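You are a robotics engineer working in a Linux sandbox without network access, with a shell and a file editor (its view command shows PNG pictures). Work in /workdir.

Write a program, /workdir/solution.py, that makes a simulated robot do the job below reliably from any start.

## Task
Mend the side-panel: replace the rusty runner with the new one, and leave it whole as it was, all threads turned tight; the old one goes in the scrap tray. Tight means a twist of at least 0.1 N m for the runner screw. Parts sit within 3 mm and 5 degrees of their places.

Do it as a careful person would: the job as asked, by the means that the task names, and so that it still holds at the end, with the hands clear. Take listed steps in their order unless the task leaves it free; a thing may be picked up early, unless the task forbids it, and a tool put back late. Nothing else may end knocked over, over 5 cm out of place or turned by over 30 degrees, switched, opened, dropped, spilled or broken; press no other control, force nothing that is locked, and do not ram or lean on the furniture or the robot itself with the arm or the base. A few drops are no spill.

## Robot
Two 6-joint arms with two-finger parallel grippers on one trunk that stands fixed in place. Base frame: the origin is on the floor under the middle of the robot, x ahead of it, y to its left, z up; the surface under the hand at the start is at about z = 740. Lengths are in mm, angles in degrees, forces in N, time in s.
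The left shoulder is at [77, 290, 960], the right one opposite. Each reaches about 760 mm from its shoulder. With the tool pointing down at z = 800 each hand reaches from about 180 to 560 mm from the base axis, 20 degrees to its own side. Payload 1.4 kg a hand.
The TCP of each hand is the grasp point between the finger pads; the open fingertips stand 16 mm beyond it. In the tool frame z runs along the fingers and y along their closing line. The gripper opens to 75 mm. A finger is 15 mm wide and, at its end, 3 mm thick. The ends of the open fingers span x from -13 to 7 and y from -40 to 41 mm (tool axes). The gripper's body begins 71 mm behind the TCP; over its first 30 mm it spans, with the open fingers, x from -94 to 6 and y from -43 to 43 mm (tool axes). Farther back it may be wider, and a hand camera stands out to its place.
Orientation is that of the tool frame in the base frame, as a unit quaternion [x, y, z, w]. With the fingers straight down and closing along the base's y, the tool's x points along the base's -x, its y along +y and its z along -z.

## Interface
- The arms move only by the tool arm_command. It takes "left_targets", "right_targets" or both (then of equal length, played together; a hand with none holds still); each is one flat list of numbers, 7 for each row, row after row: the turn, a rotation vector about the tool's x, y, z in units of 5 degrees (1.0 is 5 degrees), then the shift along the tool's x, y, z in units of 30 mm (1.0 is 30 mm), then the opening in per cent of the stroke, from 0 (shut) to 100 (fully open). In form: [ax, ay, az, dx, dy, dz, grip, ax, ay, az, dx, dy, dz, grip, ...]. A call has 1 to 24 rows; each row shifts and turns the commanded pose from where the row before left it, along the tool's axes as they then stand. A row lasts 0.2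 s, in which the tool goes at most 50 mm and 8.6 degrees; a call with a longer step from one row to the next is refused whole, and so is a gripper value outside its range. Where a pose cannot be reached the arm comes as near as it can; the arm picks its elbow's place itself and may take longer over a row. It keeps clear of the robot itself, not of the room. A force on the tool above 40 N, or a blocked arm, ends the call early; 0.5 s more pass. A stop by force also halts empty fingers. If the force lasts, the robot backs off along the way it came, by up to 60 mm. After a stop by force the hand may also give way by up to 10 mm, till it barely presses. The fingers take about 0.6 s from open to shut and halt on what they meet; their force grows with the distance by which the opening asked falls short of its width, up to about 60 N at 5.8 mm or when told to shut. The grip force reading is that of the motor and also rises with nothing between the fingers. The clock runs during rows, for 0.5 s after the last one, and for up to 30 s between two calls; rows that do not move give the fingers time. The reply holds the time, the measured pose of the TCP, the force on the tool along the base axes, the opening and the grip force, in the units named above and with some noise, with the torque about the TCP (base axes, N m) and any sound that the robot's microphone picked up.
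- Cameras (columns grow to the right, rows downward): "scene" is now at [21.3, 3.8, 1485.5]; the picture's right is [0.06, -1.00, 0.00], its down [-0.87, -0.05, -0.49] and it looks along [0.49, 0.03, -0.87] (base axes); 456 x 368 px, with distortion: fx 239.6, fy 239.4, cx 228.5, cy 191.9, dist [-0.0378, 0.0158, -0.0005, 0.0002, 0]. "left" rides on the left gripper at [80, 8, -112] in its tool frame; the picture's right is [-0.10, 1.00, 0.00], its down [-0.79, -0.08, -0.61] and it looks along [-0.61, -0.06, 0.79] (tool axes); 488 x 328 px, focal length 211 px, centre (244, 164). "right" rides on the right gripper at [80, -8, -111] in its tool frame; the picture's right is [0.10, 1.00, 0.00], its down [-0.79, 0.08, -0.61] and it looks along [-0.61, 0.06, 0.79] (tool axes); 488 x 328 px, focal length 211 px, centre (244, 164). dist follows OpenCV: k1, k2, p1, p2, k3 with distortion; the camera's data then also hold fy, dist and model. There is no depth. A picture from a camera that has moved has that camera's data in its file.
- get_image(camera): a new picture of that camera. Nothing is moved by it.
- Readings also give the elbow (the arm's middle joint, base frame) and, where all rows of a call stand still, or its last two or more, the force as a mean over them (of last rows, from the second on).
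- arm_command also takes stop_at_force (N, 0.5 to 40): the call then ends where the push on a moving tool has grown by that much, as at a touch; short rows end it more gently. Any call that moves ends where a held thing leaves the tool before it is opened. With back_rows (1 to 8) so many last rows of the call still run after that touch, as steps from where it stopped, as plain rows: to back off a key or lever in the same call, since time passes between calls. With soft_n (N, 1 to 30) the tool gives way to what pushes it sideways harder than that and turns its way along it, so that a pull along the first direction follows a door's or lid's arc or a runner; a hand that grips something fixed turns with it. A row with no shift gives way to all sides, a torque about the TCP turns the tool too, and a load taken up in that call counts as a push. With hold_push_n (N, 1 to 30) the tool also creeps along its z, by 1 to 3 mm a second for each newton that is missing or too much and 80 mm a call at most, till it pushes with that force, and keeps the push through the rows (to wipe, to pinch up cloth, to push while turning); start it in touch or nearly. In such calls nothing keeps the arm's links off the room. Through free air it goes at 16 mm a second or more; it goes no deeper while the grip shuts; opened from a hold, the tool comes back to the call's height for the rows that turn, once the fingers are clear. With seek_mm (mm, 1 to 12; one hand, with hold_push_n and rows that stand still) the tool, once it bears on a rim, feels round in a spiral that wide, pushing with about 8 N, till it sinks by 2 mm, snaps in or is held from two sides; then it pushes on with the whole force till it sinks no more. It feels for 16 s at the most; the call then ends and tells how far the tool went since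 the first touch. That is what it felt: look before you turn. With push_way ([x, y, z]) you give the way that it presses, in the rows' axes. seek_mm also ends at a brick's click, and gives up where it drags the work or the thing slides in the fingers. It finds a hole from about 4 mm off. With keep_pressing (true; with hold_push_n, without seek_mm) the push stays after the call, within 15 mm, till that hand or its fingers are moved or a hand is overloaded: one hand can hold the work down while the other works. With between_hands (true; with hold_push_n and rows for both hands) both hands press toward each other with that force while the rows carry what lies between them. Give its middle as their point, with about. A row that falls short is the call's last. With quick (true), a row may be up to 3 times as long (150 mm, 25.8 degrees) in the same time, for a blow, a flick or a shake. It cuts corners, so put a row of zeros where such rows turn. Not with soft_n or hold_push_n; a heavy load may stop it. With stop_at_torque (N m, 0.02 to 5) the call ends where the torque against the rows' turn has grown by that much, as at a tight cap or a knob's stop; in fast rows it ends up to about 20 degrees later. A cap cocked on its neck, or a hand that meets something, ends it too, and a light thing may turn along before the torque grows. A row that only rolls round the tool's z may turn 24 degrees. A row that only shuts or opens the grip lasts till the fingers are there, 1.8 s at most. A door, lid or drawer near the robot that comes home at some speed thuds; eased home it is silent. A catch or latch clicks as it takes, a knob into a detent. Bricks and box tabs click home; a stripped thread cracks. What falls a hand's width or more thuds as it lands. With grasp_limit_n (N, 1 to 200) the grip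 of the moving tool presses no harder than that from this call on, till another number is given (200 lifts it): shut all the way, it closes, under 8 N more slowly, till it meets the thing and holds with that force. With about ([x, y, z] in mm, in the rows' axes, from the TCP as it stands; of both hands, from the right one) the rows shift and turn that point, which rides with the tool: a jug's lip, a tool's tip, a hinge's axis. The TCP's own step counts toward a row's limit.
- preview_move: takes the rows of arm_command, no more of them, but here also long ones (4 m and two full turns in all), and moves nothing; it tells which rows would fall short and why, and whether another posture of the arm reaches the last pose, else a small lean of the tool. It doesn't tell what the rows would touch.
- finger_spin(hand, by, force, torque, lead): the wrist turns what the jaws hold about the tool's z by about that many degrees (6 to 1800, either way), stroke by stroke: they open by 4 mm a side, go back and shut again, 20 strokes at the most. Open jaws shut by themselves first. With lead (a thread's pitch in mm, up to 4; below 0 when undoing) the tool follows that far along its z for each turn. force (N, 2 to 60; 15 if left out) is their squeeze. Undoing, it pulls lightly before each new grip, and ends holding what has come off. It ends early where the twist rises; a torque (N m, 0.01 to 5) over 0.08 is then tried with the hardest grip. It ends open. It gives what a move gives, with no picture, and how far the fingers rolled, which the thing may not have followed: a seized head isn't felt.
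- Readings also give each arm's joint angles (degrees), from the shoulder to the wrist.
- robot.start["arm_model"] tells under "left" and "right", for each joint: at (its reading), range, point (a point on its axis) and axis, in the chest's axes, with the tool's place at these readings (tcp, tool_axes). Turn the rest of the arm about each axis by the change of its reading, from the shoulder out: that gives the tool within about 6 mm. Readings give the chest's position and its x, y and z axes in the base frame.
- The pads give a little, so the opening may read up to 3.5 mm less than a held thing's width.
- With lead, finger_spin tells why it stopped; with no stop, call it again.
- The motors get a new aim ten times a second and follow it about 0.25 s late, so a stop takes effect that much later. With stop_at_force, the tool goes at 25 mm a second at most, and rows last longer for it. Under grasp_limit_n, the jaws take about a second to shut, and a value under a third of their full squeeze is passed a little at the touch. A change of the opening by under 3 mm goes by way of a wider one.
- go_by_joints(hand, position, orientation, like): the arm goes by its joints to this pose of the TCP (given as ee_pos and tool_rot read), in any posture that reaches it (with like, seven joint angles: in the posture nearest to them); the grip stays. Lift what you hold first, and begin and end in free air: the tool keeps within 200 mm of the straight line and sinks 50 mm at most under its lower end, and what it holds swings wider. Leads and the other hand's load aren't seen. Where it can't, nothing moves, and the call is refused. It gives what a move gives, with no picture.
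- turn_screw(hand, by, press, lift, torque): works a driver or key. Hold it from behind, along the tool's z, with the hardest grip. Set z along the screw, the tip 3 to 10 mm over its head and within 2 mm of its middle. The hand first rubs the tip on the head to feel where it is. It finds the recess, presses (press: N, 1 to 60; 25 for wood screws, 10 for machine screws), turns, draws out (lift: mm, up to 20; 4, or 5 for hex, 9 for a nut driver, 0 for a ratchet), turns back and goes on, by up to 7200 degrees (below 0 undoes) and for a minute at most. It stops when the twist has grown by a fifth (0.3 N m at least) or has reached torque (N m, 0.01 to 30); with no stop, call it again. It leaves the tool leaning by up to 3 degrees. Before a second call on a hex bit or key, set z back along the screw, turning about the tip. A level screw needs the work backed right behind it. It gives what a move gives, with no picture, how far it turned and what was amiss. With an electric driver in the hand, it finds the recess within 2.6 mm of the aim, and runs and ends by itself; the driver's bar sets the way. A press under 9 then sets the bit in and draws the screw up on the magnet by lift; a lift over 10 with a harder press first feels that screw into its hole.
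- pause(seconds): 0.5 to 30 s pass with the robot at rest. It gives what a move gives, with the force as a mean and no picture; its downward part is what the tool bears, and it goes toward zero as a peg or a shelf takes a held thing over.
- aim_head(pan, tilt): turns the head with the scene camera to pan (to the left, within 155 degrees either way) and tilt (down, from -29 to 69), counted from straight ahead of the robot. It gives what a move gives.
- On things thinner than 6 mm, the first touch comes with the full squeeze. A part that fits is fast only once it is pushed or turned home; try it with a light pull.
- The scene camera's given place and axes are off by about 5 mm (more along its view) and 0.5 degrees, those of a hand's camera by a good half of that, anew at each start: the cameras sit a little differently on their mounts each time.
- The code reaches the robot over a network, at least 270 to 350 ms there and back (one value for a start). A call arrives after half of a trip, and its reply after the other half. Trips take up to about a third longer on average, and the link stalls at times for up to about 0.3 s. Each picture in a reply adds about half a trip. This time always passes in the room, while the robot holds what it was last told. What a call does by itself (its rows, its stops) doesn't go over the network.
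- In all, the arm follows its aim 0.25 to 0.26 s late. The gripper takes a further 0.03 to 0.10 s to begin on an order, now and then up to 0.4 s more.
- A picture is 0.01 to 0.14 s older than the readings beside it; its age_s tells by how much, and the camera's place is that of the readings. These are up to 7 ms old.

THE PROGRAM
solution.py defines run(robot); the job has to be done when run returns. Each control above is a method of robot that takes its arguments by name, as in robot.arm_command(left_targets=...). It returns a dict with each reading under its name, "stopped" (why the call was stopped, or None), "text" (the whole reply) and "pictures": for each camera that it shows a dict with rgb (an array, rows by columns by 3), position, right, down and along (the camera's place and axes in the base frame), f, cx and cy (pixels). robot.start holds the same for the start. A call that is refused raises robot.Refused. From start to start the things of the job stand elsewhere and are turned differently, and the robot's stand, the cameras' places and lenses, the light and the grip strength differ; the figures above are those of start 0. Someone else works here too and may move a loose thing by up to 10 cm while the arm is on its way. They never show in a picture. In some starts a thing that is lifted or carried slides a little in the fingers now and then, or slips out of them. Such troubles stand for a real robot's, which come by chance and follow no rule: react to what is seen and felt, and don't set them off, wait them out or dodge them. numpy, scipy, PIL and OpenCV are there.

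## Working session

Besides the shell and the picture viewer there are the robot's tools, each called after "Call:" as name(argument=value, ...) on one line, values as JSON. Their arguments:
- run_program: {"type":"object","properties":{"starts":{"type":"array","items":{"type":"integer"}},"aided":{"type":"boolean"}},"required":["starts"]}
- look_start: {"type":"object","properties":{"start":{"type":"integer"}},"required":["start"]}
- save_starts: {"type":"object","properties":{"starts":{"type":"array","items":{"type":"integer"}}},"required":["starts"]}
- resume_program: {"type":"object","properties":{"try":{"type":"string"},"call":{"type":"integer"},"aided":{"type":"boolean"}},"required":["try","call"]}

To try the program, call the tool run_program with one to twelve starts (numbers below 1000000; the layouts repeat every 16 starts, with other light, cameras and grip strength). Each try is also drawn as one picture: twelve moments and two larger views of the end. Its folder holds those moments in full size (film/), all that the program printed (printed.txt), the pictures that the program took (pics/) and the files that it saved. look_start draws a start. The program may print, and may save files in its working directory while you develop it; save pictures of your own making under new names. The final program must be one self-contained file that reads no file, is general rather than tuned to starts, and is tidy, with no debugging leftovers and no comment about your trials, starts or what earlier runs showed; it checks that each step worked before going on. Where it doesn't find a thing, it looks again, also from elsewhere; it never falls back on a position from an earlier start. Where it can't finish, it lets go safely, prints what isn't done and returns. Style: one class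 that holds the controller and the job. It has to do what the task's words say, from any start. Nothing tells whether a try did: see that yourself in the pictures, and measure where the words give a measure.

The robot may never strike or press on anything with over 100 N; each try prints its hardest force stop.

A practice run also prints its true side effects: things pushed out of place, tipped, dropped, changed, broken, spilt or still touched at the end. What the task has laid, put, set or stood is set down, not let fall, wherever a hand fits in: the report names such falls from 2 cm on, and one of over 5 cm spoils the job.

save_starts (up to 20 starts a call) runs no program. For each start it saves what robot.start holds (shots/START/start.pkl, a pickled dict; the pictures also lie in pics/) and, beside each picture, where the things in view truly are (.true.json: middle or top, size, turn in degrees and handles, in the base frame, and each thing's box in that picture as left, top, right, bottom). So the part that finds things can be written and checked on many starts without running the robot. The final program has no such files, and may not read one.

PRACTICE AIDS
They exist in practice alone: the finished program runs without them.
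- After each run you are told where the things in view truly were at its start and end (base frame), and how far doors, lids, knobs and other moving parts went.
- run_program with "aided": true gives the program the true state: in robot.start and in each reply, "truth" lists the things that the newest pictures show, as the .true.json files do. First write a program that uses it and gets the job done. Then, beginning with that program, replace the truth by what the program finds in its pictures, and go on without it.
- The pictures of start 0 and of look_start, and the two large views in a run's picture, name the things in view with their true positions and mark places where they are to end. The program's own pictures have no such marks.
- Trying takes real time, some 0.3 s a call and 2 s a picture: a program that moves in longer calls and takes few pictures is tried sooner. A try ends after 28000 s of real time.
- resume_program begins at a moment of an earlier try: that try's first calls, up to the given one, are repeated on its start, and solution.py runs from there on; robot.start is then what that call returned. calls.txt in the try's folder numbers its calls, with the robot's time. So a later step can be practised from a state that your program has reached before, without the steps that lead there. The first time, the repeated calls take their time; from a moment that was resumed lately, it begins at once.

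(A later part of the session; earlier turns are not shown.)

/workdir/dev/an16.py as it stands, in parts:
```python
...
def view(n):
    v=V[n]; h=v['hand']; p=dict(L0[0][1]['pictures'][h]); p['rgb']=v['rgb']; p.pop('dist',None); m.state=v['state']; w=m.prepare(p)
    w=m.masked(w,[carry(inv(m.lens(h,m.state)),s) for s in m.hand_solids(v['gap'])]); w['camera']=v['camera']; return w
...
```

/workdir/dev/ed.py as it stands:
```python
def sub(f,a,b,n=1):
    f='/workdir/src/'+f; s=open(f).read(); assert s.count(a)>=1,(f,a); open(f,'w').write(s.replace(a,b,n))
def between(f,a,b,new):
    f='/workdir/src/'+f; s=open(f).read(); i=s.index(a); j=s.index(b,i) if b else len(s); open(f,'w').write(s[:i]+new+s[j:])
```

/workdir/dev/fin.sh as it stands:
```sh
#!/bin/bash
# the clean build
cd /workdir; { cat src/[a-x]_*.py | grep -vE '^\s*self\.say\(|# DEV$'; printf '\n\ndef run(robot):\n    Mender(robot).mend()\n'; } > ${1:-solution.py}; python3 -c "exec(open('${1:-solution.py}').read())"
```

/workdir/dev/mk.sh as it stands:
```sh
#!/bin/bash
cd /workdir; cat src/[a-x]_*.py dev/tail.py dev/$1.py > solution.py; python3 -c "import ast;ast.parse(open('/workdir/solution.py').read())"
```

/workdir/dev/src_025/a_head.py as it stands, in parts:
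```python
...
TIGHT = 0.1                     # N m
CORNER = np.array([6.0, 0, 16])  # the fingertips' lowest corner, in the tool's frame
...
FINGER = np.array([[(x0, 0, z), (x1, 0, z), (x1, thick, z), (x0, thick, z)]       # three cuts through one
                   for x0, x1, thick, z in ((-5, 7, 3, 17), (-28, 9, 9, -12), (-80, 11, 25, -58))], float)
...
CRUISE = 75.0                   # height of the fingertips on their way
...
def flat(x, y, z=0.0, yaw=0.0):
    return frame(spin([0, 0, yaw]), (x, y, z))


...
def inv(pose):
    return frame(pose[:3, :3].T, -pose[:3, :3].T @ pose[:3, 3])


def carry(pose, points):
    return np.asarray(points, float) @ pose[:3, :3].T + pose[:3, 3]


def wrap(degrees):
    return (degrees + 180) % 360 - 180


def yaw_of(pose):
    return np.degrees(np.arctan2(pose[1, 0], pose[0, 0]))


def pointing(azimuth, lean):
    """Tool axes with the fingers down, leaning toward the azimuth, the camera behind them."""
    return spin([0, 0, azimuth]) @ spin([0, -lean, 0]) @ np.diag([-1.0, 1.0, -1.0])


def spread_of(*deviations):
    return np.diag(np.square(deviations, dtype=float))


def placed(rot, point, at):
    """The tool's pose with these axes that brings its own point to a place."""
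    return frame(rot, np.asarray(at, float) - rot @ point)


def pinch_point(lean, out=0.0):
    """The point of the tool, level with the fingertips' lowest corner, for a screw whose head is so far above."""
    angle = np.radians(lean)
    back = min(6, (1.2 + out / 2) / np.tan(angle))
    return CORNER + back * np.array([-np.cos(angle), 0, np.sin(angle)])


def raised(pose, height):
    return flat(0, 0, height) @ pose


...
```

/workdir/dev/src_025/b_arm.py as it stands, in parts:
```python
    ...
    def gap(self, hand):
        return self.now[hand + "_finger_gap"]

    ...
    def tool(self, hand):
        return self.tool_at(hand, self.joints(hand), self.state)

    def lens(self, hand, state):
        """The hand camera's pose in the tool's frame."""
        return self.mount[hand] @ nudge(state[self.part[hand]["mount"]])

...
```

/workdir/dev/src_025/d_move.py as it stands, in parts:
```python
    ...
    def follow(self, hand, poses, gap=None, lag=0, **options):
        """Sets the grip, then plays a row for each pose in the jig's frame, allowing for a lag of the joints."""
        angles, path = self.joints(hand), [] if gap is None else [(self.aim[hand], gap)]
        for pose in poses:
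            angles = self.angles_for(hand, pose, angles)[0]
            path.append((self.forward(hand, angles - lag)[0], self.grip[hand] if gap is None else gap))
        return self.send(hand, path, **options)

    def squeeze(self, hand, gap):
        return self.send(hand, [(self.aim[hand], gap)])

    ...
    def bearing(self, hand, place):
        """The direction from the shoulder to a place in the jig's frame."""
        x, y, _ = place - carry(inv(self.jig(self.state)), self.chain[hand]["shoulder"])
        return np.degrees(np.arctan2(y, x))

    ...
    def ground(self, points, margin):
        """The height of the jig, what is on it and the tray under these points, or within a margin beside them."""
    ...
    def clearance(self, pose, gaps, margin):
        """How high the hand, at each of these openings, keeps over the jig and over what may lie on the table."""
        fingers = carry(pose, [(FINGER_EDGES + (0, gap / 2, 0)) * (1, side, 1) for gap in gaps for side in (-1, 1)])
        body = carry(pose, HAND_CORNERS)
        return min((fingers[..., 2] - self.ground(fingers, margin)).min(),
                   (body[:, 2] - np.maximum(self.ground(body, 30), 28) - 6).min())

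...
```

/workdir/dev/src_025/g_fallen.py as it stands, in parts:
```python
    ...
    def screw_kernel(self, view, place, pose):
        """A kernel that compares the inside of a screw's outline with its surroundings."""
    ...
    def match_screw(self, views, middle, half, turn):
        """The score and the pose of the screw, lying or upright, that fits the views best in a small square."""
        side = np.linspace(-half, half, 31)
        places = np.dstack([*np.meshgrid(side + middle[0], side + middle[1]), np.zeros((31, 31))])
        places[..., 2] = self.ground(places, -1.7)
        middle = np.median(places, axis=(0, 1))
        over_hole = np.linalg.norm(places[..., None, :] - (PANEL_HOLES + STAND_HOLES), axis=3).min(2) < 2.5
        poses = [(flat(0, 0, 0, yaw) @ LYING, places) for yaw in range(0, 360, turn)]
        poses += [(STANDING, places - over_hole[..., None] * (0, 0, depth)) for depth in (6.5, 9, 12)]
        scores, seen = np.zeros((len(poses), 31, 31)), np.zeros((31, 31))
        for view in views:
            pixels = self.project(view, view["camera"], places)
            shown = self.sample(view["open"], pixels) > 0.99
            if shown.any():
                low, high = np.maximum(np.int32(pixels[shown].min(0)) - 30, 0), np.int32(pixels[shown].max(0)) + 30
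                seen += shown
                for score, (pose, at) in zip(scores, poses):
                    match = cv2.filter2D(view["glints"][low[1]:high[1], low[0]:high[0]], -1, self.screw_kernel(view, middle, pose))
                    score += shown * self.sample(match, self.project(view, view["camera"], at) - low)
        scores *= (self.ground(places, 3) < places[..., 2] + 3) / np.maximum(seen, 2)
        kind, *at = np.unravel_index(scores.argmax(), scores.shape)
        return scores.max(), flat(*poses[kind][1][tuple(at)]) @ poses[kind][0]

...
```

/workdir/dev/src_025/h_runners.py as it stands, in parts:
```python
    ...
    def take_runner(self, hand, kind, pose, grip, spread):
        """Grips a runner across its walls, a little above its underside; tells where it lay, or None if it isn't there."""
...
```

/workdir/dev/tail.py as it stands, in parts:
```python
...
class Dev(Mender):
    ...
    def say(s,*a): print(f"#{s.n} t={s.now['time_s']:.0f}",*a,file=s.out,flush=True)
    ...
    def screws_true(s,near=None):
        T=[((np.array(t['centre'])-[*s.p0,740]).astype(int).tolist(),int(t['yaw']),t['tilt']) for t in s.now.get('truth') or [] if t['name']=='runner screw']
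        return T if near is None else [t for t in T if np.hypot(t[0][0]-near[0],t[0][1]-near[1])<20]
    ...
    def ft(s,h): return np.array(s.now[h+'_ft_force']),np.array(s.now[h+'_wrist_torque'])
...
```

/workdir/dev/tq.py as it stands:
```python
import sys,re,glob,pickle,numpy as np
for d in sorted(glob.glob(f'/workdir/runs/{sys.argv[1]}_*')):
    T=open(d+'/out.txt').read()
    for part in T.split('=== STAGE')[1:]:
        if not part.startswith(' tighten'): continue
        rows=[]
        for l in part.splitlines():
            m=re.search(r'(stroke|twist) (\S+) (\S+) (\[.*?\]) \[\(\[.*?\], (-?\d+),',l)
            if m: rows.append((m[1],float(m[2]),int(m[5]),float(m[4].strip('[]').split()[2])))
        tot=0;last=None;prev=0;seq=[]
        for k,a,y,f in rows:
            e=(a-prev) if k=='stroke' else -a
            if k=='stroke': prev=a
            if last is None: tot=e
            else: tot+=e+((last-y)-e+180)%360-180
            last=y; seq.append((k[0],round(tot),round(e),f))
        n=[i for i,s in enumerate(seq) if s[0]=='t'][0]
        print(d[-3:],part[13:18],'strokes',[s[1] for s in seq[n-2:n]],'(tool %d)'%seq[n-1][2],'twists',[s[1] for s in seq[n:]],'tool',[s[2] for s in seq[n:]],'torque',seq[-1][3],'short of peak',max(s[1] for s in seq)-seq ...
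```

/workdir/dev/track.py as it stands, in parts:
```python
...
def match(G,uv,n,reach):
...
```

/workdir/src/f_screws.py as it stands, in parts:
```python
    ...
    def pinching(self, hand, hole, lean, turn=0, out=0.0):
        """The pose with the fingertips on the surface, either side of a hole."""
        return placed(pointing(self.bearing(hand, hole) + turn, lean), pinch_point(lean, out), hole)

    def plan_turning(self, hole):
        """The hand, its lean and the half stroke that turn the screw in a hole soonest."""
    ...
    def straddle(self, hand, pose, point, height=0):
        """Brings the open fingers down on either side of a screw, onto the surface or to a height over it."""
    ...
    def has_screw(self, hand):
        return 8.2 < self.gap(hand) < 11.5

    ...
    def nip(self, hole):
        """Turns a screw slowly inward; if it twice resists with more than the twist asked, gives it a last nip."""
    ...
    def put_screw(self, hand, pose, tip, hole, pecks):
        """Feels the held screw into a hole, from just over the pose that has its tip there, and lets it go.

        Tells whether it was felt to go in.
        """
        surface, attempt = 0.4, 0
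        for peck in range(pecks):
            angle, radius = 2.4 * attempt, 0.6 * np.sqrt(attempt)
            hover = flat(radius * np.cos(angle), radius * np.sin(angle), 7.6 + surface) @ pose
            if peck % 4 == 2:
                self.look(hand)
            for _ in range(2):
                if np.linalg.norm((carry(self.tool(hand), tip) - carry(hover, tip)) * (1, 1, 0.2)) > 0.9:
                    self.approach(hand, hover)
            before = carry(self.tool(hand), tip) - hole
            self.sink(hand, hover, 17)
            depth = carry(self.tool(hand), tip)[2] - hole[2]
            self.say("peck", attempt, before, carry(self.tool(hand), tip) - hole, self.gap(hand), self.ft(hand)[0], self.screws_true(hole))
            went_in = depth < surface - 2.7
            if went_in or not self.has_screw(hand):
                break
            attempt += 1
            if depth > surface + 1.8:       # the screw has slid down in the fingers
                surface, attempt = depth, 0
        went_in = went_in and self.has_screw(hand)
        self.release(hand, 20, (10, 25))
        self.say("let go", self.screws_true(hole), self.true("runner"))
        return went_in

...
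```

```bash
cd /workdir && grep -h " turning " runs/025_*/out.txt runs/023_*/out.txt 2>/dev/null | awk '{print $4,$5,$6}' | sort | uniq -c; ls runs | tail -15; ls runs/025_*88*; awk '/STAGE tighten the third/,0' runs/025_*88*/out.txt | grep -v lag | cut -c1-170 | head -70
```

```text
     36 left 14 100
      4 left 14 85
      1 left 23 55
     40 right 14 100
      1 right 23 55
024_start73
024_start74
024_start77
025_start80
025_start81
025_start82
025_start84
025_start87
025_start88
025_start89
025_start90
025_start91
025_start92
025_start94
025_start95
calls.txt
film
film.png
keep113.pkl
keep134.pkl
keep159.pkl
keep16.pkl
keep180.pkl
keep201.pkl
keep244.pkl
keep266.pkl
keep286.pkl
keep306.pkl
keep346.pkl
keep413.pkl
keep45.pkl
keep465.pkl
keep468.pkl
keep79.pkl
log.pkl
out.txt
pics
printed.txt
solution.py
views.pkl
#413 t=979 === STAGE tighten the third screw
#413 t=979 turning left 14 100
#417 t=989   settled 1 0.98
#419 t=995 stroke 198 9.3 [-1.   0.6 -0.5] [([-25, 105, 31], 34, 0)]
#420 t=998    back [-1.06  2.12 -0.61] -1.8 [ 0.32 -0.64  0.  ] True
#421 t=1002 stroke 397 9.6 [-1.1 -0.8 -0.2] [([-25, 105, 30], -165, 0)]
#422 t=1005    back [-3.24 -1.54 -0.72] 2.3 [ 1.29 -0.17  0.  ] True
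#423 t=1010 stroke 596 9.3 [-0.3  0.2  1.1] [([-25, 105, 30], -7, 0)]
#424 t=1013    back [-1.98 -1.82 -0.52] 2.2 [1.88 0.37 0.  ] True
#425 t=1017 stroke 794 9.6 [-2.   0.7  0.5] [([-25, 105, 29], 155, 0)]
#426 t=1020    back [-1.46 -0.78 -0.55] 1.1 [2.32 0.61 0.  ] True
#427 t=1025 stroke 993 9.3 [-0.8  0.4  0.6] [([-25, 105, 29], -45, 0)]
#428 t=1028    back [-0.61 -0.62 -0.84] 0.8 [2.5  0.79 0.  ] True
#429 t=1032 stroke 1191 9.6 [-2.6  0.9 -0.5] [([-25, 105, 28], 114, 0)]
#430 t=1035    back [-1.47 -1.56 -0.77] 1.9 [2.94 1.26 0.  ] True
#431 t=1039 STOPPED stopped in row 8 (left hand): the torque grew by the amount asked; the commanded pose is now the measured one
#431 t=1039 stroke 1307 9.6 [ 0.8 -0.1 -4.2] [([-25, 105, 28], -2, 0)]
#432 t=1041    back [ 3.54 -0.13 -0.27] -0.7 [1.88 1.3  0.  ] True
#433 t=1046 stroke 1506 9.3 [-2.1  0.3  1. ] [([-25, 105, 27], 161, 0)]
#434 t=1049    back [-1.47 -0.69 -0.67] 1.0 [2.32 1.51 0.  ] True
#435 t=1053 stroke 1704 9.3 [-1.4  2.1  3.1] [([-25, 105, 27], -40, 0)]
#436 t=1056    back [-1.17 -0.59 -0.58] 0.9 [2.67 1.68 0.  ] True
#437 t=1060 stroke 1903 9.0 [-0.8 -1.3  3.7] [([-25, 105, 26], 120, 0)]
#438 t=1064    back [ 1.41 -0.76 -0.79] 0.4 [2.25 1.91 0.  ] True
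#439 t=1067 STOPPED stopped in row 9 (left hand): the torque grew by the amount asked; the commanded pose is now the measured one
#439 t=1067 stroke 2037 9.3 [ 0.7 -0.4  2.4] [([-25, 105, 26], -16, 0)]
#444 t=1078   settled 1 0.61
#447 t=1086   twist -49.310333952500486 9.3 [ 0.09  0.09 -0.04] [([-25, 105, 26], -65, 0)]
#448 t=1087 turning left 14 100
#452 t=1098   settled 1 0.52
#454 t=1102 STOPPED stopped in row 7 (left hand): the torque grew by the amount asked; the commanded pose is now the measured one
#454 t=1102 stroke 101 9.0 [ 1.3 -0.4 -0.2] [([-25, 105, 25], -166, 0)]
#459 t=1113   settled 1 0.99
#462 t=1117 STOPPED stopped in row 2 (left hand): the torque grew by the amount asked; the commanded pose is now the measured one
#462 t=1117   twist -1.3218497893978498 9.0 [-0.09 -0.09 -0.05] [([-25, 105, 25], -166, 0)]
#463 t=1118 STOPPED stopped in row 2 (left hand): the torque grew by the amount asked; the commanded pose is now the measured one
#463 t=1118   twist -1.1705635298853332 9.0 [-0.04  0.02 -0.04] [([-25, 105, 25], -166, 0)]
#464 t=1120   twist -17.329632204349313 9.0 [ 0.01 -0.03  0.28] [([-25, 105, 25], -166, 0)]
#465 t=1122 KEEP
#465 t=1122 === STAGE take the hands away
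#465 t=1122 WITHDRAW None
#468 t=1127 KEEP
#468 t=1127 PRINT The side-panel is mended.
#468 t=1127 PRINT real s 1897
```

```bash
cd /workdir && python3 - <<'E'
import sys; sys.path.insert(0,'dev')
from ed import *
between('f_screws.py','    def nip(self, hole):','    def tighten_screw','''    def nip(self, hole):
        """Turns a screw slowly inward; if it twice resists with more than the twist asked, turns on till the pads slip."""
        hand, lean, half = self.plan_turning(hole)

        def twist(angle, **watch):
            pose, middle = self.tool(hand), flat(*hole)
            poses = [middle @ flat(0, 0, -3, -turn) @ inv(middle) @ pose for turn in np.arange(5, angle + 1, 5)]
            stopped = self.follow(hand, poses, **watch)
            self.say("  twist", yaw_of(self.tool(hand) @ inv(pose)), self.gap(hand), self.ft(hand)[1], self.screws_true(hole))
            return (stopped or self.now[hand + "_wrist_torque"][2] > 2 * TIGHT) and self.has_screw(hand)

        self.straddle(hand, self.pinching(hand, hole, lean, min(half, 60)), pinch_point(lean))
        self.squeeze(hand, 0)
        tight = twist(50, stop_at_torque=1.5 * TIGHT) and twist(30, stop_at_torque=1.5 * TIGHT)
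        if tight:
            left = half + wrap(yaw_of(self.tool(hand)) - yaw_of(self.pinching(hand, hole, lean)))
            twist(np.clip(left, 20, 50))
        self.squeeze(hand, 20)
        return tight

''')
E
dev/mk.sh e19; cat dev/e19.py
```

```text
def job(m):
    m.mend()
```

```bash
cd /workdir && dev/fin.sh /tmp/clean.py; wc /tmp/clean.py; awk 'length>120{print FILENAME":"FNR": "length}' /tmp/clean.py; python3 -m pyflakes /tmp/clean.py 2>&1 | head; python3 - <<'E'
import re,ast
s=open('/tmp/clean.py').read()
t=ast.parse(s)
names=[n.name for n in ast.walk(t) if isinstance(n,ast.FunctionDef)]
for n in t.body:
    if isinstance(n,ast.Assign):
        for x in ast.walk(n.targets[0]):
            if isinstance(x,ast.Name): names.append(x.id)
for n in names:
    c=len(re.findall(r'\b'+n+r'\b',s))
    if c<2: print('unused',n)
# unused locals / args
for f in ast.walk(t):
    if isinstance(f,ast.FunctionDef):
        st={x.id for x in ast.walk(f) if isinstance(x,ast.Name) and isinstance(x.ctx,ast.Store)}|{a.arg for a in f.args.args}
        ld={x.id for x in ast.walk(f) if isinstance(x,ast.Name) and isinstance(x.ctx,ast.Load)}
        u=st-ld-{'_','self'}
        if u: print(f.name,u)
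attrs=set(re.findall(r'self\.(\w+)',s))
for a in attrs:
    if len(re.findall(r'\b'+a+r'\b',s))<2: print('attr',a)
E
```

```text
 1523 10098 82090 /tmp/clean.py
/tmp/clean.py:58: 121
/tmp/clean.py:308: 121
/tmp/clean.py:577: 121
/tmp/clean.py:601: 121
/tmp/clean.py:713: 123
/tmp/clean.py:829: 122
/tmp/clean.py:896: 122
/tmp/clean.py:984: 123
/tmp/clean.py:1119: 127
/tmp/clean.py:1169: 131
/tmp/clean.py:1188: 121
/tmp/clean.py:1200: 121
/tmp/clean.py:1211: 128
/tmp/clean.py:1261: 121
/tmp/clean.py:1314: 126
/tmp/clean.py:1317: 125
/tmp/clean.py:1335: 122
/tmp/clean.py:1341: 123
/tmp/clean.py:1413: 127
/tmp/clean.py:1497: 127
python3.13: No module named pyflakes
unused __init__
put_screw {'before'}
match_screw {'score'}
```

```bash
cd /workdir && awk 'length>120{print FNR": "$0}' /tmp/clean.py
```

```text
58: STEEL_STENCIL = [[("edge", -24, -16, -124, 124, 1.5), ("edge", 16, 24, -124, 124, 1.5), ("edge", -40, 40, -160, 160, -3),
308:             miss, rates = weight * np.concatenate([pose[:3, 3] - here[:3, 3], np.degrees(turn)]), weight[:, None] * rates
577:             lens = np.array([[picture["f"], 0, picture["cx"] - 0.5], [0, picture["fy"], picture["cy"] - 0.5], [0, 0, 1]])
601:         fingers = [(FINGER[k:k + 2].reshape(-1, 3) + (0, gap / 2, 0)) * (1, side, 1) for k in (0, 1) for side in (-1, 1)]
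713:             rows = 6 * max(np.linalg.norm(moves[:, :3], axis=1).max() / 46, np.linalg.norm(moves[:, 3:], axis=1).max() / 8)
829:         table = cv2.fillConvexPoly(np.zeros(ground.shape, np.uint8), cv2.convexHull(cv2.findNonZero(np.uint8(ground))), 1)
896:         """A runner's pose in a new picture of a hand's, or None; its slots have to show dark where that pose has them."""
984:         """Turns a screw slowly inward; if it twice resists with more than the twist asked, turns on till the pads slip."""
1119:             return placed(pointing(self.bearing(hand, place) + turn, lean), CORNER + (1.3 * lean - 28, 0, 0), (*place[:2], 70))
1169:                     match = cv2.filter2D(view["glints"][low[1]:high[1], low[0]:high[0]], -1, self.screw_kernel(view, middle, pose))
1188:                 score, screw = max((self.match_screw(views, cell, 15, 20) for cell in cells), key=lambda match: match[0])
1200:         """The ways to grip a loose screw, as (cost, hand, pose): best across its head, else from end to end or askew."""
1211:                 cost = 10 * (not across) + abs(wrap(4 * turn)) / 12 + 2 * np.hypot(*shift) + 4 * (3 - room) + max(0, 6 - margin)
1261:                 if hole not in self.screws and np.linalg.norm(screw[:2, 3] - hole[:2]) < 3 and screw[2, 3] < hole[2] - 2:
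1314:             free = next((room for room in (9, 6, 3, 1) if self.clearance(raised(pose @ grip, 6), (64, 58, 52), room) > 0), -3)
1317:                 plans.append((min(least, 8) + 4 * min(least - 3, 0) - cost - abs(offset) / 20 - lean / 15, hand, grip, goal))
1335:             way = [flat(x, y, CRUISE, yaw) for x, y, yaw in (*np.linspace(first, via, 4), *np.linspace(via, last, 4)[1:])]
1341:         """Grips a runner across its walls, a little above its underside; tells where it lay, or None if it isn't there."""
1413:         pose = self.take_runner(hand, kind, pose, grip, spread_of(8, 8, 4, 3, 5, 4) if fallen else spread_of(6, 6, 2, 1, 1, 3))
1497:                 *[(f"put the {name} screw in", self.move_screw, spare, hole) for name, hole, spare in screws[2:] + screws[:2]],
```

```bash
cd /workdir && cp -r src dev/src_026pre && python3 - <<'E'
import sys; sys.path.insert(0,'dev')
from ed import *
sub('a_head.py','''STEEL_STENCIL = [[("edge", -24, -16, -124, 124, 1.5), ("edge", 16, 24, -124, 124, 1.5), ("edge", -40, 40, -160, 160, -3),
                  ("dark", -16, 16, -100, 124, -0.5), ("warm", -16, 16, -124, 124, -1)],''',
'''STEEL_STENCIL = [[("edge", -24, -16, -124, 124, 1.5), ("edge", 16, 24, -124, 124, 1.5),
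                  ("edge", -40, 40, -160, 160, -3), ("dark", -16, 16, -100, 124, -0.5),
                  ("warm", -16, 16, -124, 124, -1)],''')
sub('b_arm.py','''            miss, rates = weight * np.concatenate([pose[:3, 3] - here[:3, 3], np.degrees(turn)]), weight[:, None] * rates
''','''            miss = weight * np.concatenate([pose[:3, 3] - here[:3, 3], np.degrees(turn)])
            rates = weight[:, None] * rates
''')
sub('c_vision.py','''            lens = np.array([[picture["f"], 0, picture["cx"] - 0.5], [0, picture["fy"], picture["cy"] - 0.5], [0, 0, 1]])
            plain = lens.copy()
            plain[1, 1] = picture["f"]
''','''            lens, plain = (np.array([[picture["f"], 0, picture["cx"] - 0.5], [0, fy, picture["cy"] - 0.5], [0, 0, 1]])
                           for fy in (picture["fy"], picture["f"]))
''')
sub('c_vision.py','''        fingers = [(FINGER[k:k + 2].reshape(-1, 3) + (0, gap / 2, 0)) * (1, side, 1) for k in (0, 1) for side in (-1, 1)]
''','''        fingers = [(FINGER[k:k + 2].reshape(-1, 3) + (0, gap / 2, 0)) * (1, side, 1)
                   for k in (0, 1) for side in (-1, 1)]
''')
sub('d_move.py','''            rows = 6 * max(np.linalg.norm(moves[:, :3], axis=1).max() / 46, np.linalg.norm(moves[:, 3:], axis=1).max() / 8)
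''','''            rows = 6 * (np.linalg.norm(moves.reshape(-1, 2, 3), axis=2) / (46, 8)).max()
''')
sub('e_find.py','''        table = cv2.fillConvexPoly(np.zeros(ground.shape, np.uint8), cv2.convexHull(cv2.findNonZero(np.uint8(ground))), 1)
''','''        outline = cv2.convexHull(cv2.findNonZero(np.uint8(ground)))
        table = cv2.fillConvexPoly(np.zeros(ground.shape, np.uint8), outline, 1)
''')
sub('e_find.py','''"""A runner's pose in a new picture of a hand's, or None; its slots have to show dark where that pose has them."""''',
'''"""A runner's pose in a new picture of a hand's, or None; its slots have to show dark in their places."""''')
sub('f_screws.py','''"""Turns a screw slowly inward; if it twice resists with more than the twist asked, turns on till the pads slip."""''',
'''"""Turns a screw slowly inward; if it twice resists with more than the twist asked, on till the pads slip."""''')
sub('f_screws.py','''            before = carry(self.tool(hand), tip) - hole
''','''            before = carry(self.tool(hand), tip) - hole  # DEV
''')
sub('g_fallen.py','''            return placed(pointing(self.bearing(hand, place) + turn, lean), CORNER + (1.3 * lean - 28, 0, 0), (*place[:2], 70))
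''','''            rot = pointing(self.bearing(hand, place) + turn, lean)
            return placed(rot, CORNER + (1.3 * lean - 28, 0, 0), (*place[:2], 70))
''')
sub('g_fallen.py','''                    match = cv2.filter2D(view["glints"][low[1]:high[1], low[0]:high[0]], -1, self.screw_kernel(view, middle, pose))
''','''                    match = cv2.filter2D(patch, -1, self.screw_kernel(view, middle, pose))
''')
sub('g_fallen.py','''                seen += shown
''','''                patch = view["glints"][low[1]:high[1], low[0]:high[0]]
                seen += shown
''')
sub('g_fallen.py','''                score, screw = max((self.match_screw(views, cell, 15, 20) for cell in cells), key=lambda match: match[0])
''','''                matches = [self.match_screw(views, cell, 15, 20) for cell in cells]
                score, screw = max(matches, key=lambda match: match[0])
''')
sub('g_fallen.py','''"""The ways to grip a loose screw, as (cost, hand, pose): best across its head, else from end to end or askew."""''',
'''"""The ways to grip a loose screw, as (cost, hand, pose): best across its head, else end to end or askew."""''')
sub('g_fallen.py','''                cost = 10 * (not across) + abs(wrap(4 * turn)) / 12 + 2 * np.hypot(*shift) + 4 * (3 - room) + max(0, 6 - margin)
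                grips += [(cost, hand, pose)] * int(margin > 0)
''','''                cost = 10 * (not across) + abs(wrap(4 * turn)) / 12 + 2 * np.hypot(*shift) + 4 * (3 - room)
                grips += [(cost + max(0, 6 - margin), hand, pose)] * int(margin > 0)
''')
sub('g_fallen.py','''                if hole not in self.screws and np.linalg.norm(screw[:2, 3] - hole[:2]) < 3 and screw[2, 3] < hole[2] - 2:
''','''                inside = np.linalg.norm(screw[:2, 3] - hole[:2]) < 3 and screw[2, 3] < hole[2] - 2
                if inside and hole not in self.screws:
''')
sub('h_runners.py','''            free = next((room for room in (9, 6, 3, 1) if self.clearance(raised(pose @ grip, 6), (64, 58, 52), room) > 0), -3)
''','''            over = raised(pose @ grip, 6)
            free = next((room for room in (9, 6, 3, 1) if self.clearance(over, (64, 58, 52), room) > 0), -3)
''')
sub('h_runners.py','''                plans.append((min(least, 8) + 4 * min(least - 3, 0) - cost - abs(offset) / 20 - lean / 15, hand, grip, goal))
''','''                merit = min(least, 8) + 4 * min(least - 3, 0) - cost - abs(offset) / 20 - lean / 15
                plans.append((merit, hand, grip, goal))
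''')
sub('h_runners.py','''            way = [flat(x, y, CRUISE, yaw) for x, y, yaw in (*np.linspace(first, via, 4), *np.linspace(via, last, 4)[1:])]
''','''            stations = np.r_[np.linspace(first, via, 4), np.linspace(via, last, 4)[1:]]
            way = [flat(x, y, CRUISE, yaw) for x, y, yaw in stations]
''')
sub('h_runners.py','''"""Grips a runner across its walls, a little above its underside; tells where it lay, or None if it isn't there."""''',
'''"""Grips a runner across its walls, just above its underside; tells where it lay, or None if it isn't held."""''')
sub('h_runners.py','''        pose = self.take_runner(hand, kind, pose, grip, spread_of(8, 8, 4, 3, 5, 4) if fallen else spread_of(6, 6, 2, 1, 1, 3))
''','''        spread = spread_of(8, 8, 4, 3, 5, 4) if fallen else spread_of(6, 6, 2, 1, 1, 3)
        pose = self.take_runner(hand, kind, pose, grip, spread)
''')
sub('i_job.py','''                *[(f"put the {name} screw in", self.move_screw, spare, hole) for name, hole, spare in screws[2:] + screws[:2]],
''','''                *[(f"put the {name} screw in", self.move_screw, spare, hole)
                  for name, hole, spare in screws[2:] + screws[:2]],
''')
E
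dev/fin.sh /tmp/clean.py; awk 'length>120{print FNR": "$0}' /tmp/clean.py; grep -n -B2 -A1 '    # -----' /tmp/clean.py | grep -v '^--' | cut -c1-100; diff -r dev/src_026pre src | grep -c '^[<>]'
```

```text
278-            self.find_mount(hand, robot.start["pictures"][hand])
279-
280:    # ------------------------------------------------------------------ the arms' models
281-
430-        return view
431-
432:    # ------------------------------------------------------------------ pictures
433-
603-                   for k in (0, 1) for side in (-1, 1)]
604-        return fingers + [list(product((-75, 8), (-52, 52), (-60, -100)))]
605:    # ------------------------------------------------------------------ moving
606-
786-        return self.follow(hand, [raised(pose, -down) for down in depths], lag=self.lag[hand], *
787-
788:    # ------------------------------------------------------------------ finding things
789-
909-        return pose if len(darker) and darker.mean() > kind["slots"] else None
910-
911:    # ------------------------------------------------------------------ screws
912-
1114-        raise Failed("a screw could not be taken from its hole to the next")
1115-
1116:    # ------------------------------------------------------------------ fallen screws
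1117-
1308-        raise Failed("a fallen screw could not be put back")
1309-
1310:    # ------------------------------------------------------------------ runners
1311-
1468-        raise Failed("the new runner is not in its pocket")
1469-
1470:    # ------------------------------------------------------------------ the job
1471-
62
```

```bash
cd /workdir && sed -i '1i\\' src/d_move.py && head -3 src/d_move.py && dev/mk.sh e19
```

```text
    # ------------------------------------------------------------------ moving
```

Call:
run_program(starts=[99,101,102,109,97,104], aided=true)

```text
start 99: the program ran to its end; ended at 1152 s after 464 calls; force stops 0; side effects: none; picture: runs/026_start99/film.png
truly, at the start (base frame, mm): runner middle [425.0, -237.0, 746.0], turned 0.0 degrees; runner screw middle [415.0, 85.0, 765.0], turned -90.0 degrees; runner screw middle [415.0, -10.0, 765.0], turned -90.0 degrees; runner screw middle [415.0, -105.0, 765.0], turned -90.0 degrees; rusty runner middle [415.0, -20.0, 773.0], turned -90.0 degrees; scrap tray top [441.0, 330.0, 744.0], turned -7.0 degrees; oak side-panel middle [440.0, -20.0, 766.0], turned -90.0 degrees; scrap tray middle [441.0, 330.0, 754.0], turned -7.0 degrees; electric cross screwdriver middle [625.0, -115.0, 899.0], turned -76.0 degrees; cross screwdriver middle [458.0, -381.0, 755.0], turned -2.0 degrees; tool block middle [624.0, -115.0, 775.0], turned -76.0 degrees
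truly, at the end (base frame, mm): runner middle [415.0, -20.0, 773.0], turned -90.0 degrees; runner screw middle [415.0, 85.0, 765.0], turned -111.0 degrees; runner screw middle [415.0, -10.0, 765.0], turned -141.0 degrees; rusty runner middle [445.0, 332.0, 750.0], turned -6.0 degrees; scrap tray top [441.0, 330.0, 744.0], turned -7.0 degrees; cross screwdriver middle [458.0, -381.0, 755.0], turned -2.0 degrees; scrap tray middle [441.0, 330.0, 754.0], turned -7.0 degrees; left side arm middle [255.0, 791.0, 765.0], turned 156.0 degrees
truly, parts that move: way bar (green end pushed in: it drives in; red: o slides from -5 (shut) to 5 (open) mm: -5 at the start, -5 to -5 on the way, -5 at the end; electric cross screwdriver shaft turns from 0 (shut) to 360 (open) degrees: -0 at the start, -0 to -0 on the way, -0 at the end
The side-panel is mended.
real s 1939

start 101: the program ran to its end; ended at 1216 s after 472 calls; force stops 0; side effects: none; picture: runs/026_start101/film.png
truly, at the start (base frame, mm): runner middle [465.0, -309.0, 746.0], turned 7.0 degrees; rusty runner middle [465.0, -70.0, 773.0], turned -90.0 degrees; scrap tray top [512.0, 288.0, 744.0], turned 13.0 degrees; oak side-panel middle [490.0, -70.0, 766.0], turned -90.0 degrees; electric cross screwdriver middle [649.0, -185.0, 899.0], turned -110.0 degrees; cross screwdriver middle [411.0, -433.0, 755.0], turned 6.0 degrees; tool block middle [648.0, -185.0, 775.0], turned -110.0 degrees; scrap tray middle [512.0, 288.0, 754.0], turned 13.0 degrees
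truly, at the end (base frame, mm): runner middle [465.0, -70.0, 773.0], turned -90.0 degrees; runner screw middle [465.0, 35.0, 765.0], turned -137.0 degrees; runner screw middle [465.0, -60.0, 765.0], turned -25.0 degrees; runner screw middle [465.0, -155.0, 765.0], turned -173.0 degrees; rusty runner middle [512.0, 286.0, 750.0], turned 14.0 degrees; scrap tray top [512.0, 288.0, 744.0], turned 13.0 degrees; cross screwdriver middle [411.0, -433.0, 755.0], turned 6.0 degrees; scrap tray middle [512.0, 288.0, 754.0], turned 13.0 degrees; left side arm middle [305.0, 741.0, 765.0], turned 156.0 degrees; right side arm middle [459.0, 742.0, 765.0], turned 28.0 degrees
truly, parts that move: way bar (green end pushed in: it drives in; red: o slides from -5 (shut) to 5 (open) mm: -5 at the start, -5 to -5 on the way, -5 at the end; electric cross screwdriver shaft turns from 0 (shut) to 360 (open) degrees: -0 at the start, -0 to -0 on the way, -0 at the end
The side-panel is mended.
real s 2005

start 102: the program ran to its end; ended at 1069 s after 439 calls; force stops 0; side effects: none; picture: runs/026_start102/film.png
truly, at the start (base frame, mm): runner middle [462.0, -306.0, 746.0], turned 7.0 degrees; runner screw middle [465.0, -60.0, 765.0], turned -90.0 degrees; runner screw middle [465.0, -155.0, 765.0], turned -90.0 degrees; rusty runner middle [465.0, -70.0, 773.0], turned -90.0 degrees; scrap tray top [520.0, 283.0, 744.0], turned -22.0 degrees; oak side-panel middle [490.0, -70.0, 766.0], turned -90.0 degrees; electric cross screwdriver middle [658.0, -118.0, 899.0], turned -76.0 degrees; electric cross screwdriver shaft middle [657.0, -118.0, 795.0], turned to -0.0 degrees (shut 0.0, open 360.0); scrap tray middle [520.0, 283.0, 754.0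], turned -22.0 degrees; tool block middle [657.0, -118.0, 775.0], turned -76.0 degrees; cross screwdriver middle [609.0, -418.0, 755.0], turned -2.0 degrees
truly, at the end (base frame, mm): runner middle [465.0, -70.0, 773.0], turned -90.0 degrees; runner screw middle [465.0, 35.0, 765.0], turned -159.0 degrees; runner screw middle [465.0, -60.0, 765.0], turned -59.0 degrees; runner screw middle [465.0, -155.0, 765.0], turned -120.0 degrees; rusty runner middle [524.0, 285.0, 750.0], turned -22.0 degrees; scrap tray top [520.0, 283.0, 744.0], turned -22.0 degrees; scrap tray middle [520.0, 283.0, 754.0], turned -22.0 degrees; left side arm middle [305.0, 741.0, 765.0], turned 156.0 degrees; cross screwdriver middle [609.0, -418.0, 755.0], turned -2.0 degrees; right side arm middle [459.0, 742.0, 765.0], turned 28.0 degrees
truly, parts that move: electric cross screwdriver shaft turns from 0 (shut) to 360 (open) degrees: -0 at the start, -0 to -0 on the way, -0 at the end; way bar (green end pushed in: it drives in; red: o slides from -5 (shut) to 5 (open) mm: -5 at the start, -5 to -5 on the way, -5 at the end
The side-panel is mended.
real s 1826

start 109: the program ran to its end; ended at 1170 s after 484 calls; force stops 0; side effects: none; picture: runs/026_start109/film.png
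truly, at the start (base frame, mm): runner middle [611.0, -330.0, 746.0], turned -4.0 degrees; rusty runner middle [515.0, -70.0, 773.0], turned -90.0 degrees; scrap tray top [522.0, 280.0, 744.0], turned 7.0 degrees; oak side-panel middle [540.0, -70.0, 766.0], turned -90.0 degrees; cross screwdriver middle [547.0, -458.0, 755.0], turned -35.0 degrees; scrap tray middle [522.0, 280.0, 754.0], turned 7.0 degrees
truly, at the end (base frame, mm): runner middle [515.0, -70.0, 773.0], turned -90.0 degrees; runner screw middle [515.0, 35.0, 765.0], turned 176.0 degrees; runner screw middle [515.0, -60.0, 765.0], turned -57.0 degrees; runner screw middle [515.0, -155.0, 765.0], turned -131.0 degrees; rusty runner middle [532.0, 278.0, 750.0], turned 6.0 degrees; scrap tray top [522.0, 280.0, 744.0], turned 7.0 degrees; cross screwdriver middle [547.0, -458.0, 755.0], turned -35.0 degrees; scrap tray middle [522.0, 280.0, 754.0], turned 7.0 degrees; left side arm middle [355.0, 741.0, 765.0], turned 156.0 degrees
truly, parts that move: way bar (green end pushed in: it drives in; red: o slides from -5 (shut) to 5 (open) mm: -5 at the start, -5 to -5 on the way, -5 at the end; electric cross screwdriver shaft turns from 0 (shut) to 360 (open) degrees: -0 at the start, -0 to -0 on the way, -0 at the end
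The side-panel is mended.
real s 1873

start 97: the program ran to its end; ended at 1097 s after 447 calls; force stops 0; side effects: none; picture: runs/026_start97/film.png
truly, at the start (base frame, mm): runner middle [475.0, -277.0, 746.0], turned -4.0 degrees; rusty runner middle [415.0, -20.0, 773.0], turned -90.0 degrees; scrap tray top [429.0, 306.0, 744.0], turned -7.0 degrees; oak side-panel middle [440.0, -20.0, 766.0], turned -90.0 degrees; electric cross screwdriver middle [576.0, -147.0, 899.0], turned -84.0 degrees; scrap tray middle [429.0, 306.0, 754.0], turned -7.0 degrees; tool block middle [575.0, -147.0, 775.0], turned -84.0 degrees; cross screwdriver middle [424.0, -392.0, 755.0], turned 5.0 degrees
truly, at the end (base frame, mm): runner middle [415.0, -20.0, 773.0], turned -90.0 degrees; runner screw middle [415.0, 85.0, 765.0], turned -7.0 degrees; runner screw middle [415.0, -10.0, 765.0], turned -156.0 degrees; runner screw middle [415.0, -105.0, 765.0], turned -130.0 degrees; rusty runner middle [431.0, 303.0, 750.0], turned -6.0 degrees; scrap tray top [429.0, 306.0, 744.0], turned -7.0 degrees; cross screwdriver middle [424.0, -392.0, 755.0], turned 5.0 degrees; scrap tray middle [429.0, 306.0, 754.0], turned -7.0 degrees; left side arm middle [255.0, 791.0, 765.0], turned 156.0 degrees; electric cross screwdriver middle [576.0, -147.0, 899.0], turned -84.0 degrees; right side arm middle [409.0, 792.0, 765.0], turned 28.0 degrees
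truly, parts that move: way bar (green end pushed in: it drives in; red: o slides from -5 (shut) to 5 (open) mm: -5 at the start, -5 to -5 on the way, -5 at the end; electric cross screwdriver shaft turns from 0 (shut) to 360 (open) degrees: -0 at the start, -0 to -0 on the way, -0 at the end
The side-panel is mended.
real s 1885

start 104: the program ran to its end; ended at 1146 s after 452 calls; force stops 0; side effects: none; picture: runs/026_start104/film.png
truly, at the start (base frame, mm): runner middle [303.0, -37.0, 746.0], turned 87.0 degrees; runner screw middle [415.0, 135.0, 765.0], turned -90.0 degrees; runner screw middle [415.0, 40.0, 765.0], turned -90.0 degrees; runner screw middle [415.0, -55.0, 765.0], turned -90.0 degrees; rusty runner middle [415.0, 30.0, 773.0], turned -90.0 degrees; scrap tray top [451.0, 409.0, 744.0], turned 19.0 degrees; scrap tray middle [451.0, 409.0, 754.0], turned 19.0 degrees; oak side-panel middle [440.0, 30.0, 766.0], turned -90.0 degrees; electric cross screwdriver middle [664.0, -33.0, 899.0], turned -128.0 degrees; cross screwdriver middle [525.0, -336.0, 755.0], turned -17.0 degrees
truly, at the end (base frame, mm): runner middle [415.0, 30.0, 773.0], turned -90.0 degrees; runner screw middle [415.0, 135.0, 765.0], turned -66.0 degrees; runner screw middle [415.0, 40.0, 765.0], turned -152.0 degrees; rusty runner middle [456.0, 410.0, 750.0], turned 18.0 degrees; scrap tray top [451.0, 409.0, 744.0], turned 19.0 degrees; scrap tray middle [451.0, 409.0, 754.0], turned 19.0 degrees; cross screwdriver middle [525.0, -336.0, 755.0], turned -17.0 degrees
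truly, parts that move: electric cross screwdriver shaft turns from 0 (shut) to 360 (open) degrees: -0 at the start, -0 to -0 on the way, -0 at the end; way bar (green end pushed in: it drives in; red: o slides from -5 (shut) to 5 (open) mm: -5 at the start, -5 to -5 on the way, -5 at the end
The side-panel is mended.
real s 1911
```

```bash
cd /workdir; python3 dev/tq.py 026; grep -hE "SOUND|MOVED|PRINT|FAILED" runs/026_*/out.txt | cut -c1-160
```

```text
101 first strokes [1331, 1466] (tool 135) twists [1515, 177, 226, 426, 624, 759, 764, 767, 794] tool [49, -1366, 49, 96, 199, 135, 6, 2, 47] torque 0.23 short of peak 721
101 secon strokes [2063, 2198] (tool 132) twists [2198, 2198, 2199] tool [1, 1, 48] torque 0.19 short of peak 0
101 third strokes [2000, 2183] (tool 180) twists [2184, 2186, 2230] tool [1, 2, 47] torque 0.17 short of peak 0
102 first strokes [2128, 2187] (tool 77) twists [2190, 2192, 2195] tool [2, 1, 47] torque 0.28 short of peak 0
102 secon strokes [2203, 2203] (tool 7) twists [2203, 2203, 2238] tool [3, 2, 48] torque 0.17 short of peak 0
102 third strokes [2194, 2224] (tool 29) twists [2224, 2224, 2224] tool [9, 2, 48] torque 0.11 short of peak 0
104 first strokes [2189, 2177] (tool 4) twists [2184, 2186, 2199] tool [8, 2, 47] torque 0.39 short of peak 0
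104 secon strokes [2107, 2206] (tool 101) twists [2206, 2206, 2207] tool [2, 2, 48] torque 0.12 short of peak 0
104 third strokes [2190, 2212] (tool 50) twists [2213, 2216, 2237] tool [2, 2, 47] torque 0.27 short of peak 0
109 first strokes [2185, 2190] (tool 5) twists [2190, 2190, 2191] tool [5, 2, 47] torque 0.18 short of peak 0
109 secon strokes [2077, 2195] (tool 133) twists [2196, 2196, 2196] tool [1, 1, 48] torque 0.26 short of peak 0
109 third strokes [2179, 2191] (tool 15) twists [2195, 2199, 2242] tool [11, 4, 47] torque 0.17 short of peak 0
t97 first strokes [2192, 2194] (tool 15) twists [2192, 2190, 2194] tool [2, 3, 47] torque 0.19 short of peak 0
t97 secon strokes [2153, 2186] (tool 42) twists [2186, 2193, 2237] tool [2, 7, 47] torque 0.24 short of peak 0
t97 third strokes [2178, 2195] (tool 11) twists [2195, 2195, 2198] tool [9, 1, 48] torque 0.18 short of peak 0
t99 first strokes [1390, 1533] (tool 143) twists [1583, 339, 538, 734, 752, 753, 753, 754] tool [50, -1336, 199, 200, 37, 1, 1, 48] torque 0.22 short of peak 829
t99 secon strokes [2187, 2197] (tool 17) twists [2197, 2197, 2198] tool [3, 1, 48] torque 0.2 short of peak 0
t99 third strokes [2188, 2186] (tool 33) twists [2185, 2182, 2195] tool [1, 2, 48] torque 0.17 short of peak 0
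#472 t=1216 PRINT The side-panel is mended.
#472 t=1216 PRINT real s 2005
#439 t=1069 PRINT The side-panel is mended.
#439 t=1069 PRINT real s 1826
#452 t=1146 PRINT The side-panel is mended.
#452 t=1146 PRINT real s 1911
#484 t=1170 PRINT The side-panel is mended.
#484 t=1170 PRINT real s 1873
#447 t=1097 PRINT The side-panel is mended.
#447 t=1097 PRINT real s 1885
#464 t=1152 PRINT The side-panel is mended.
#464 t=1152 PRINT real s 1939
```

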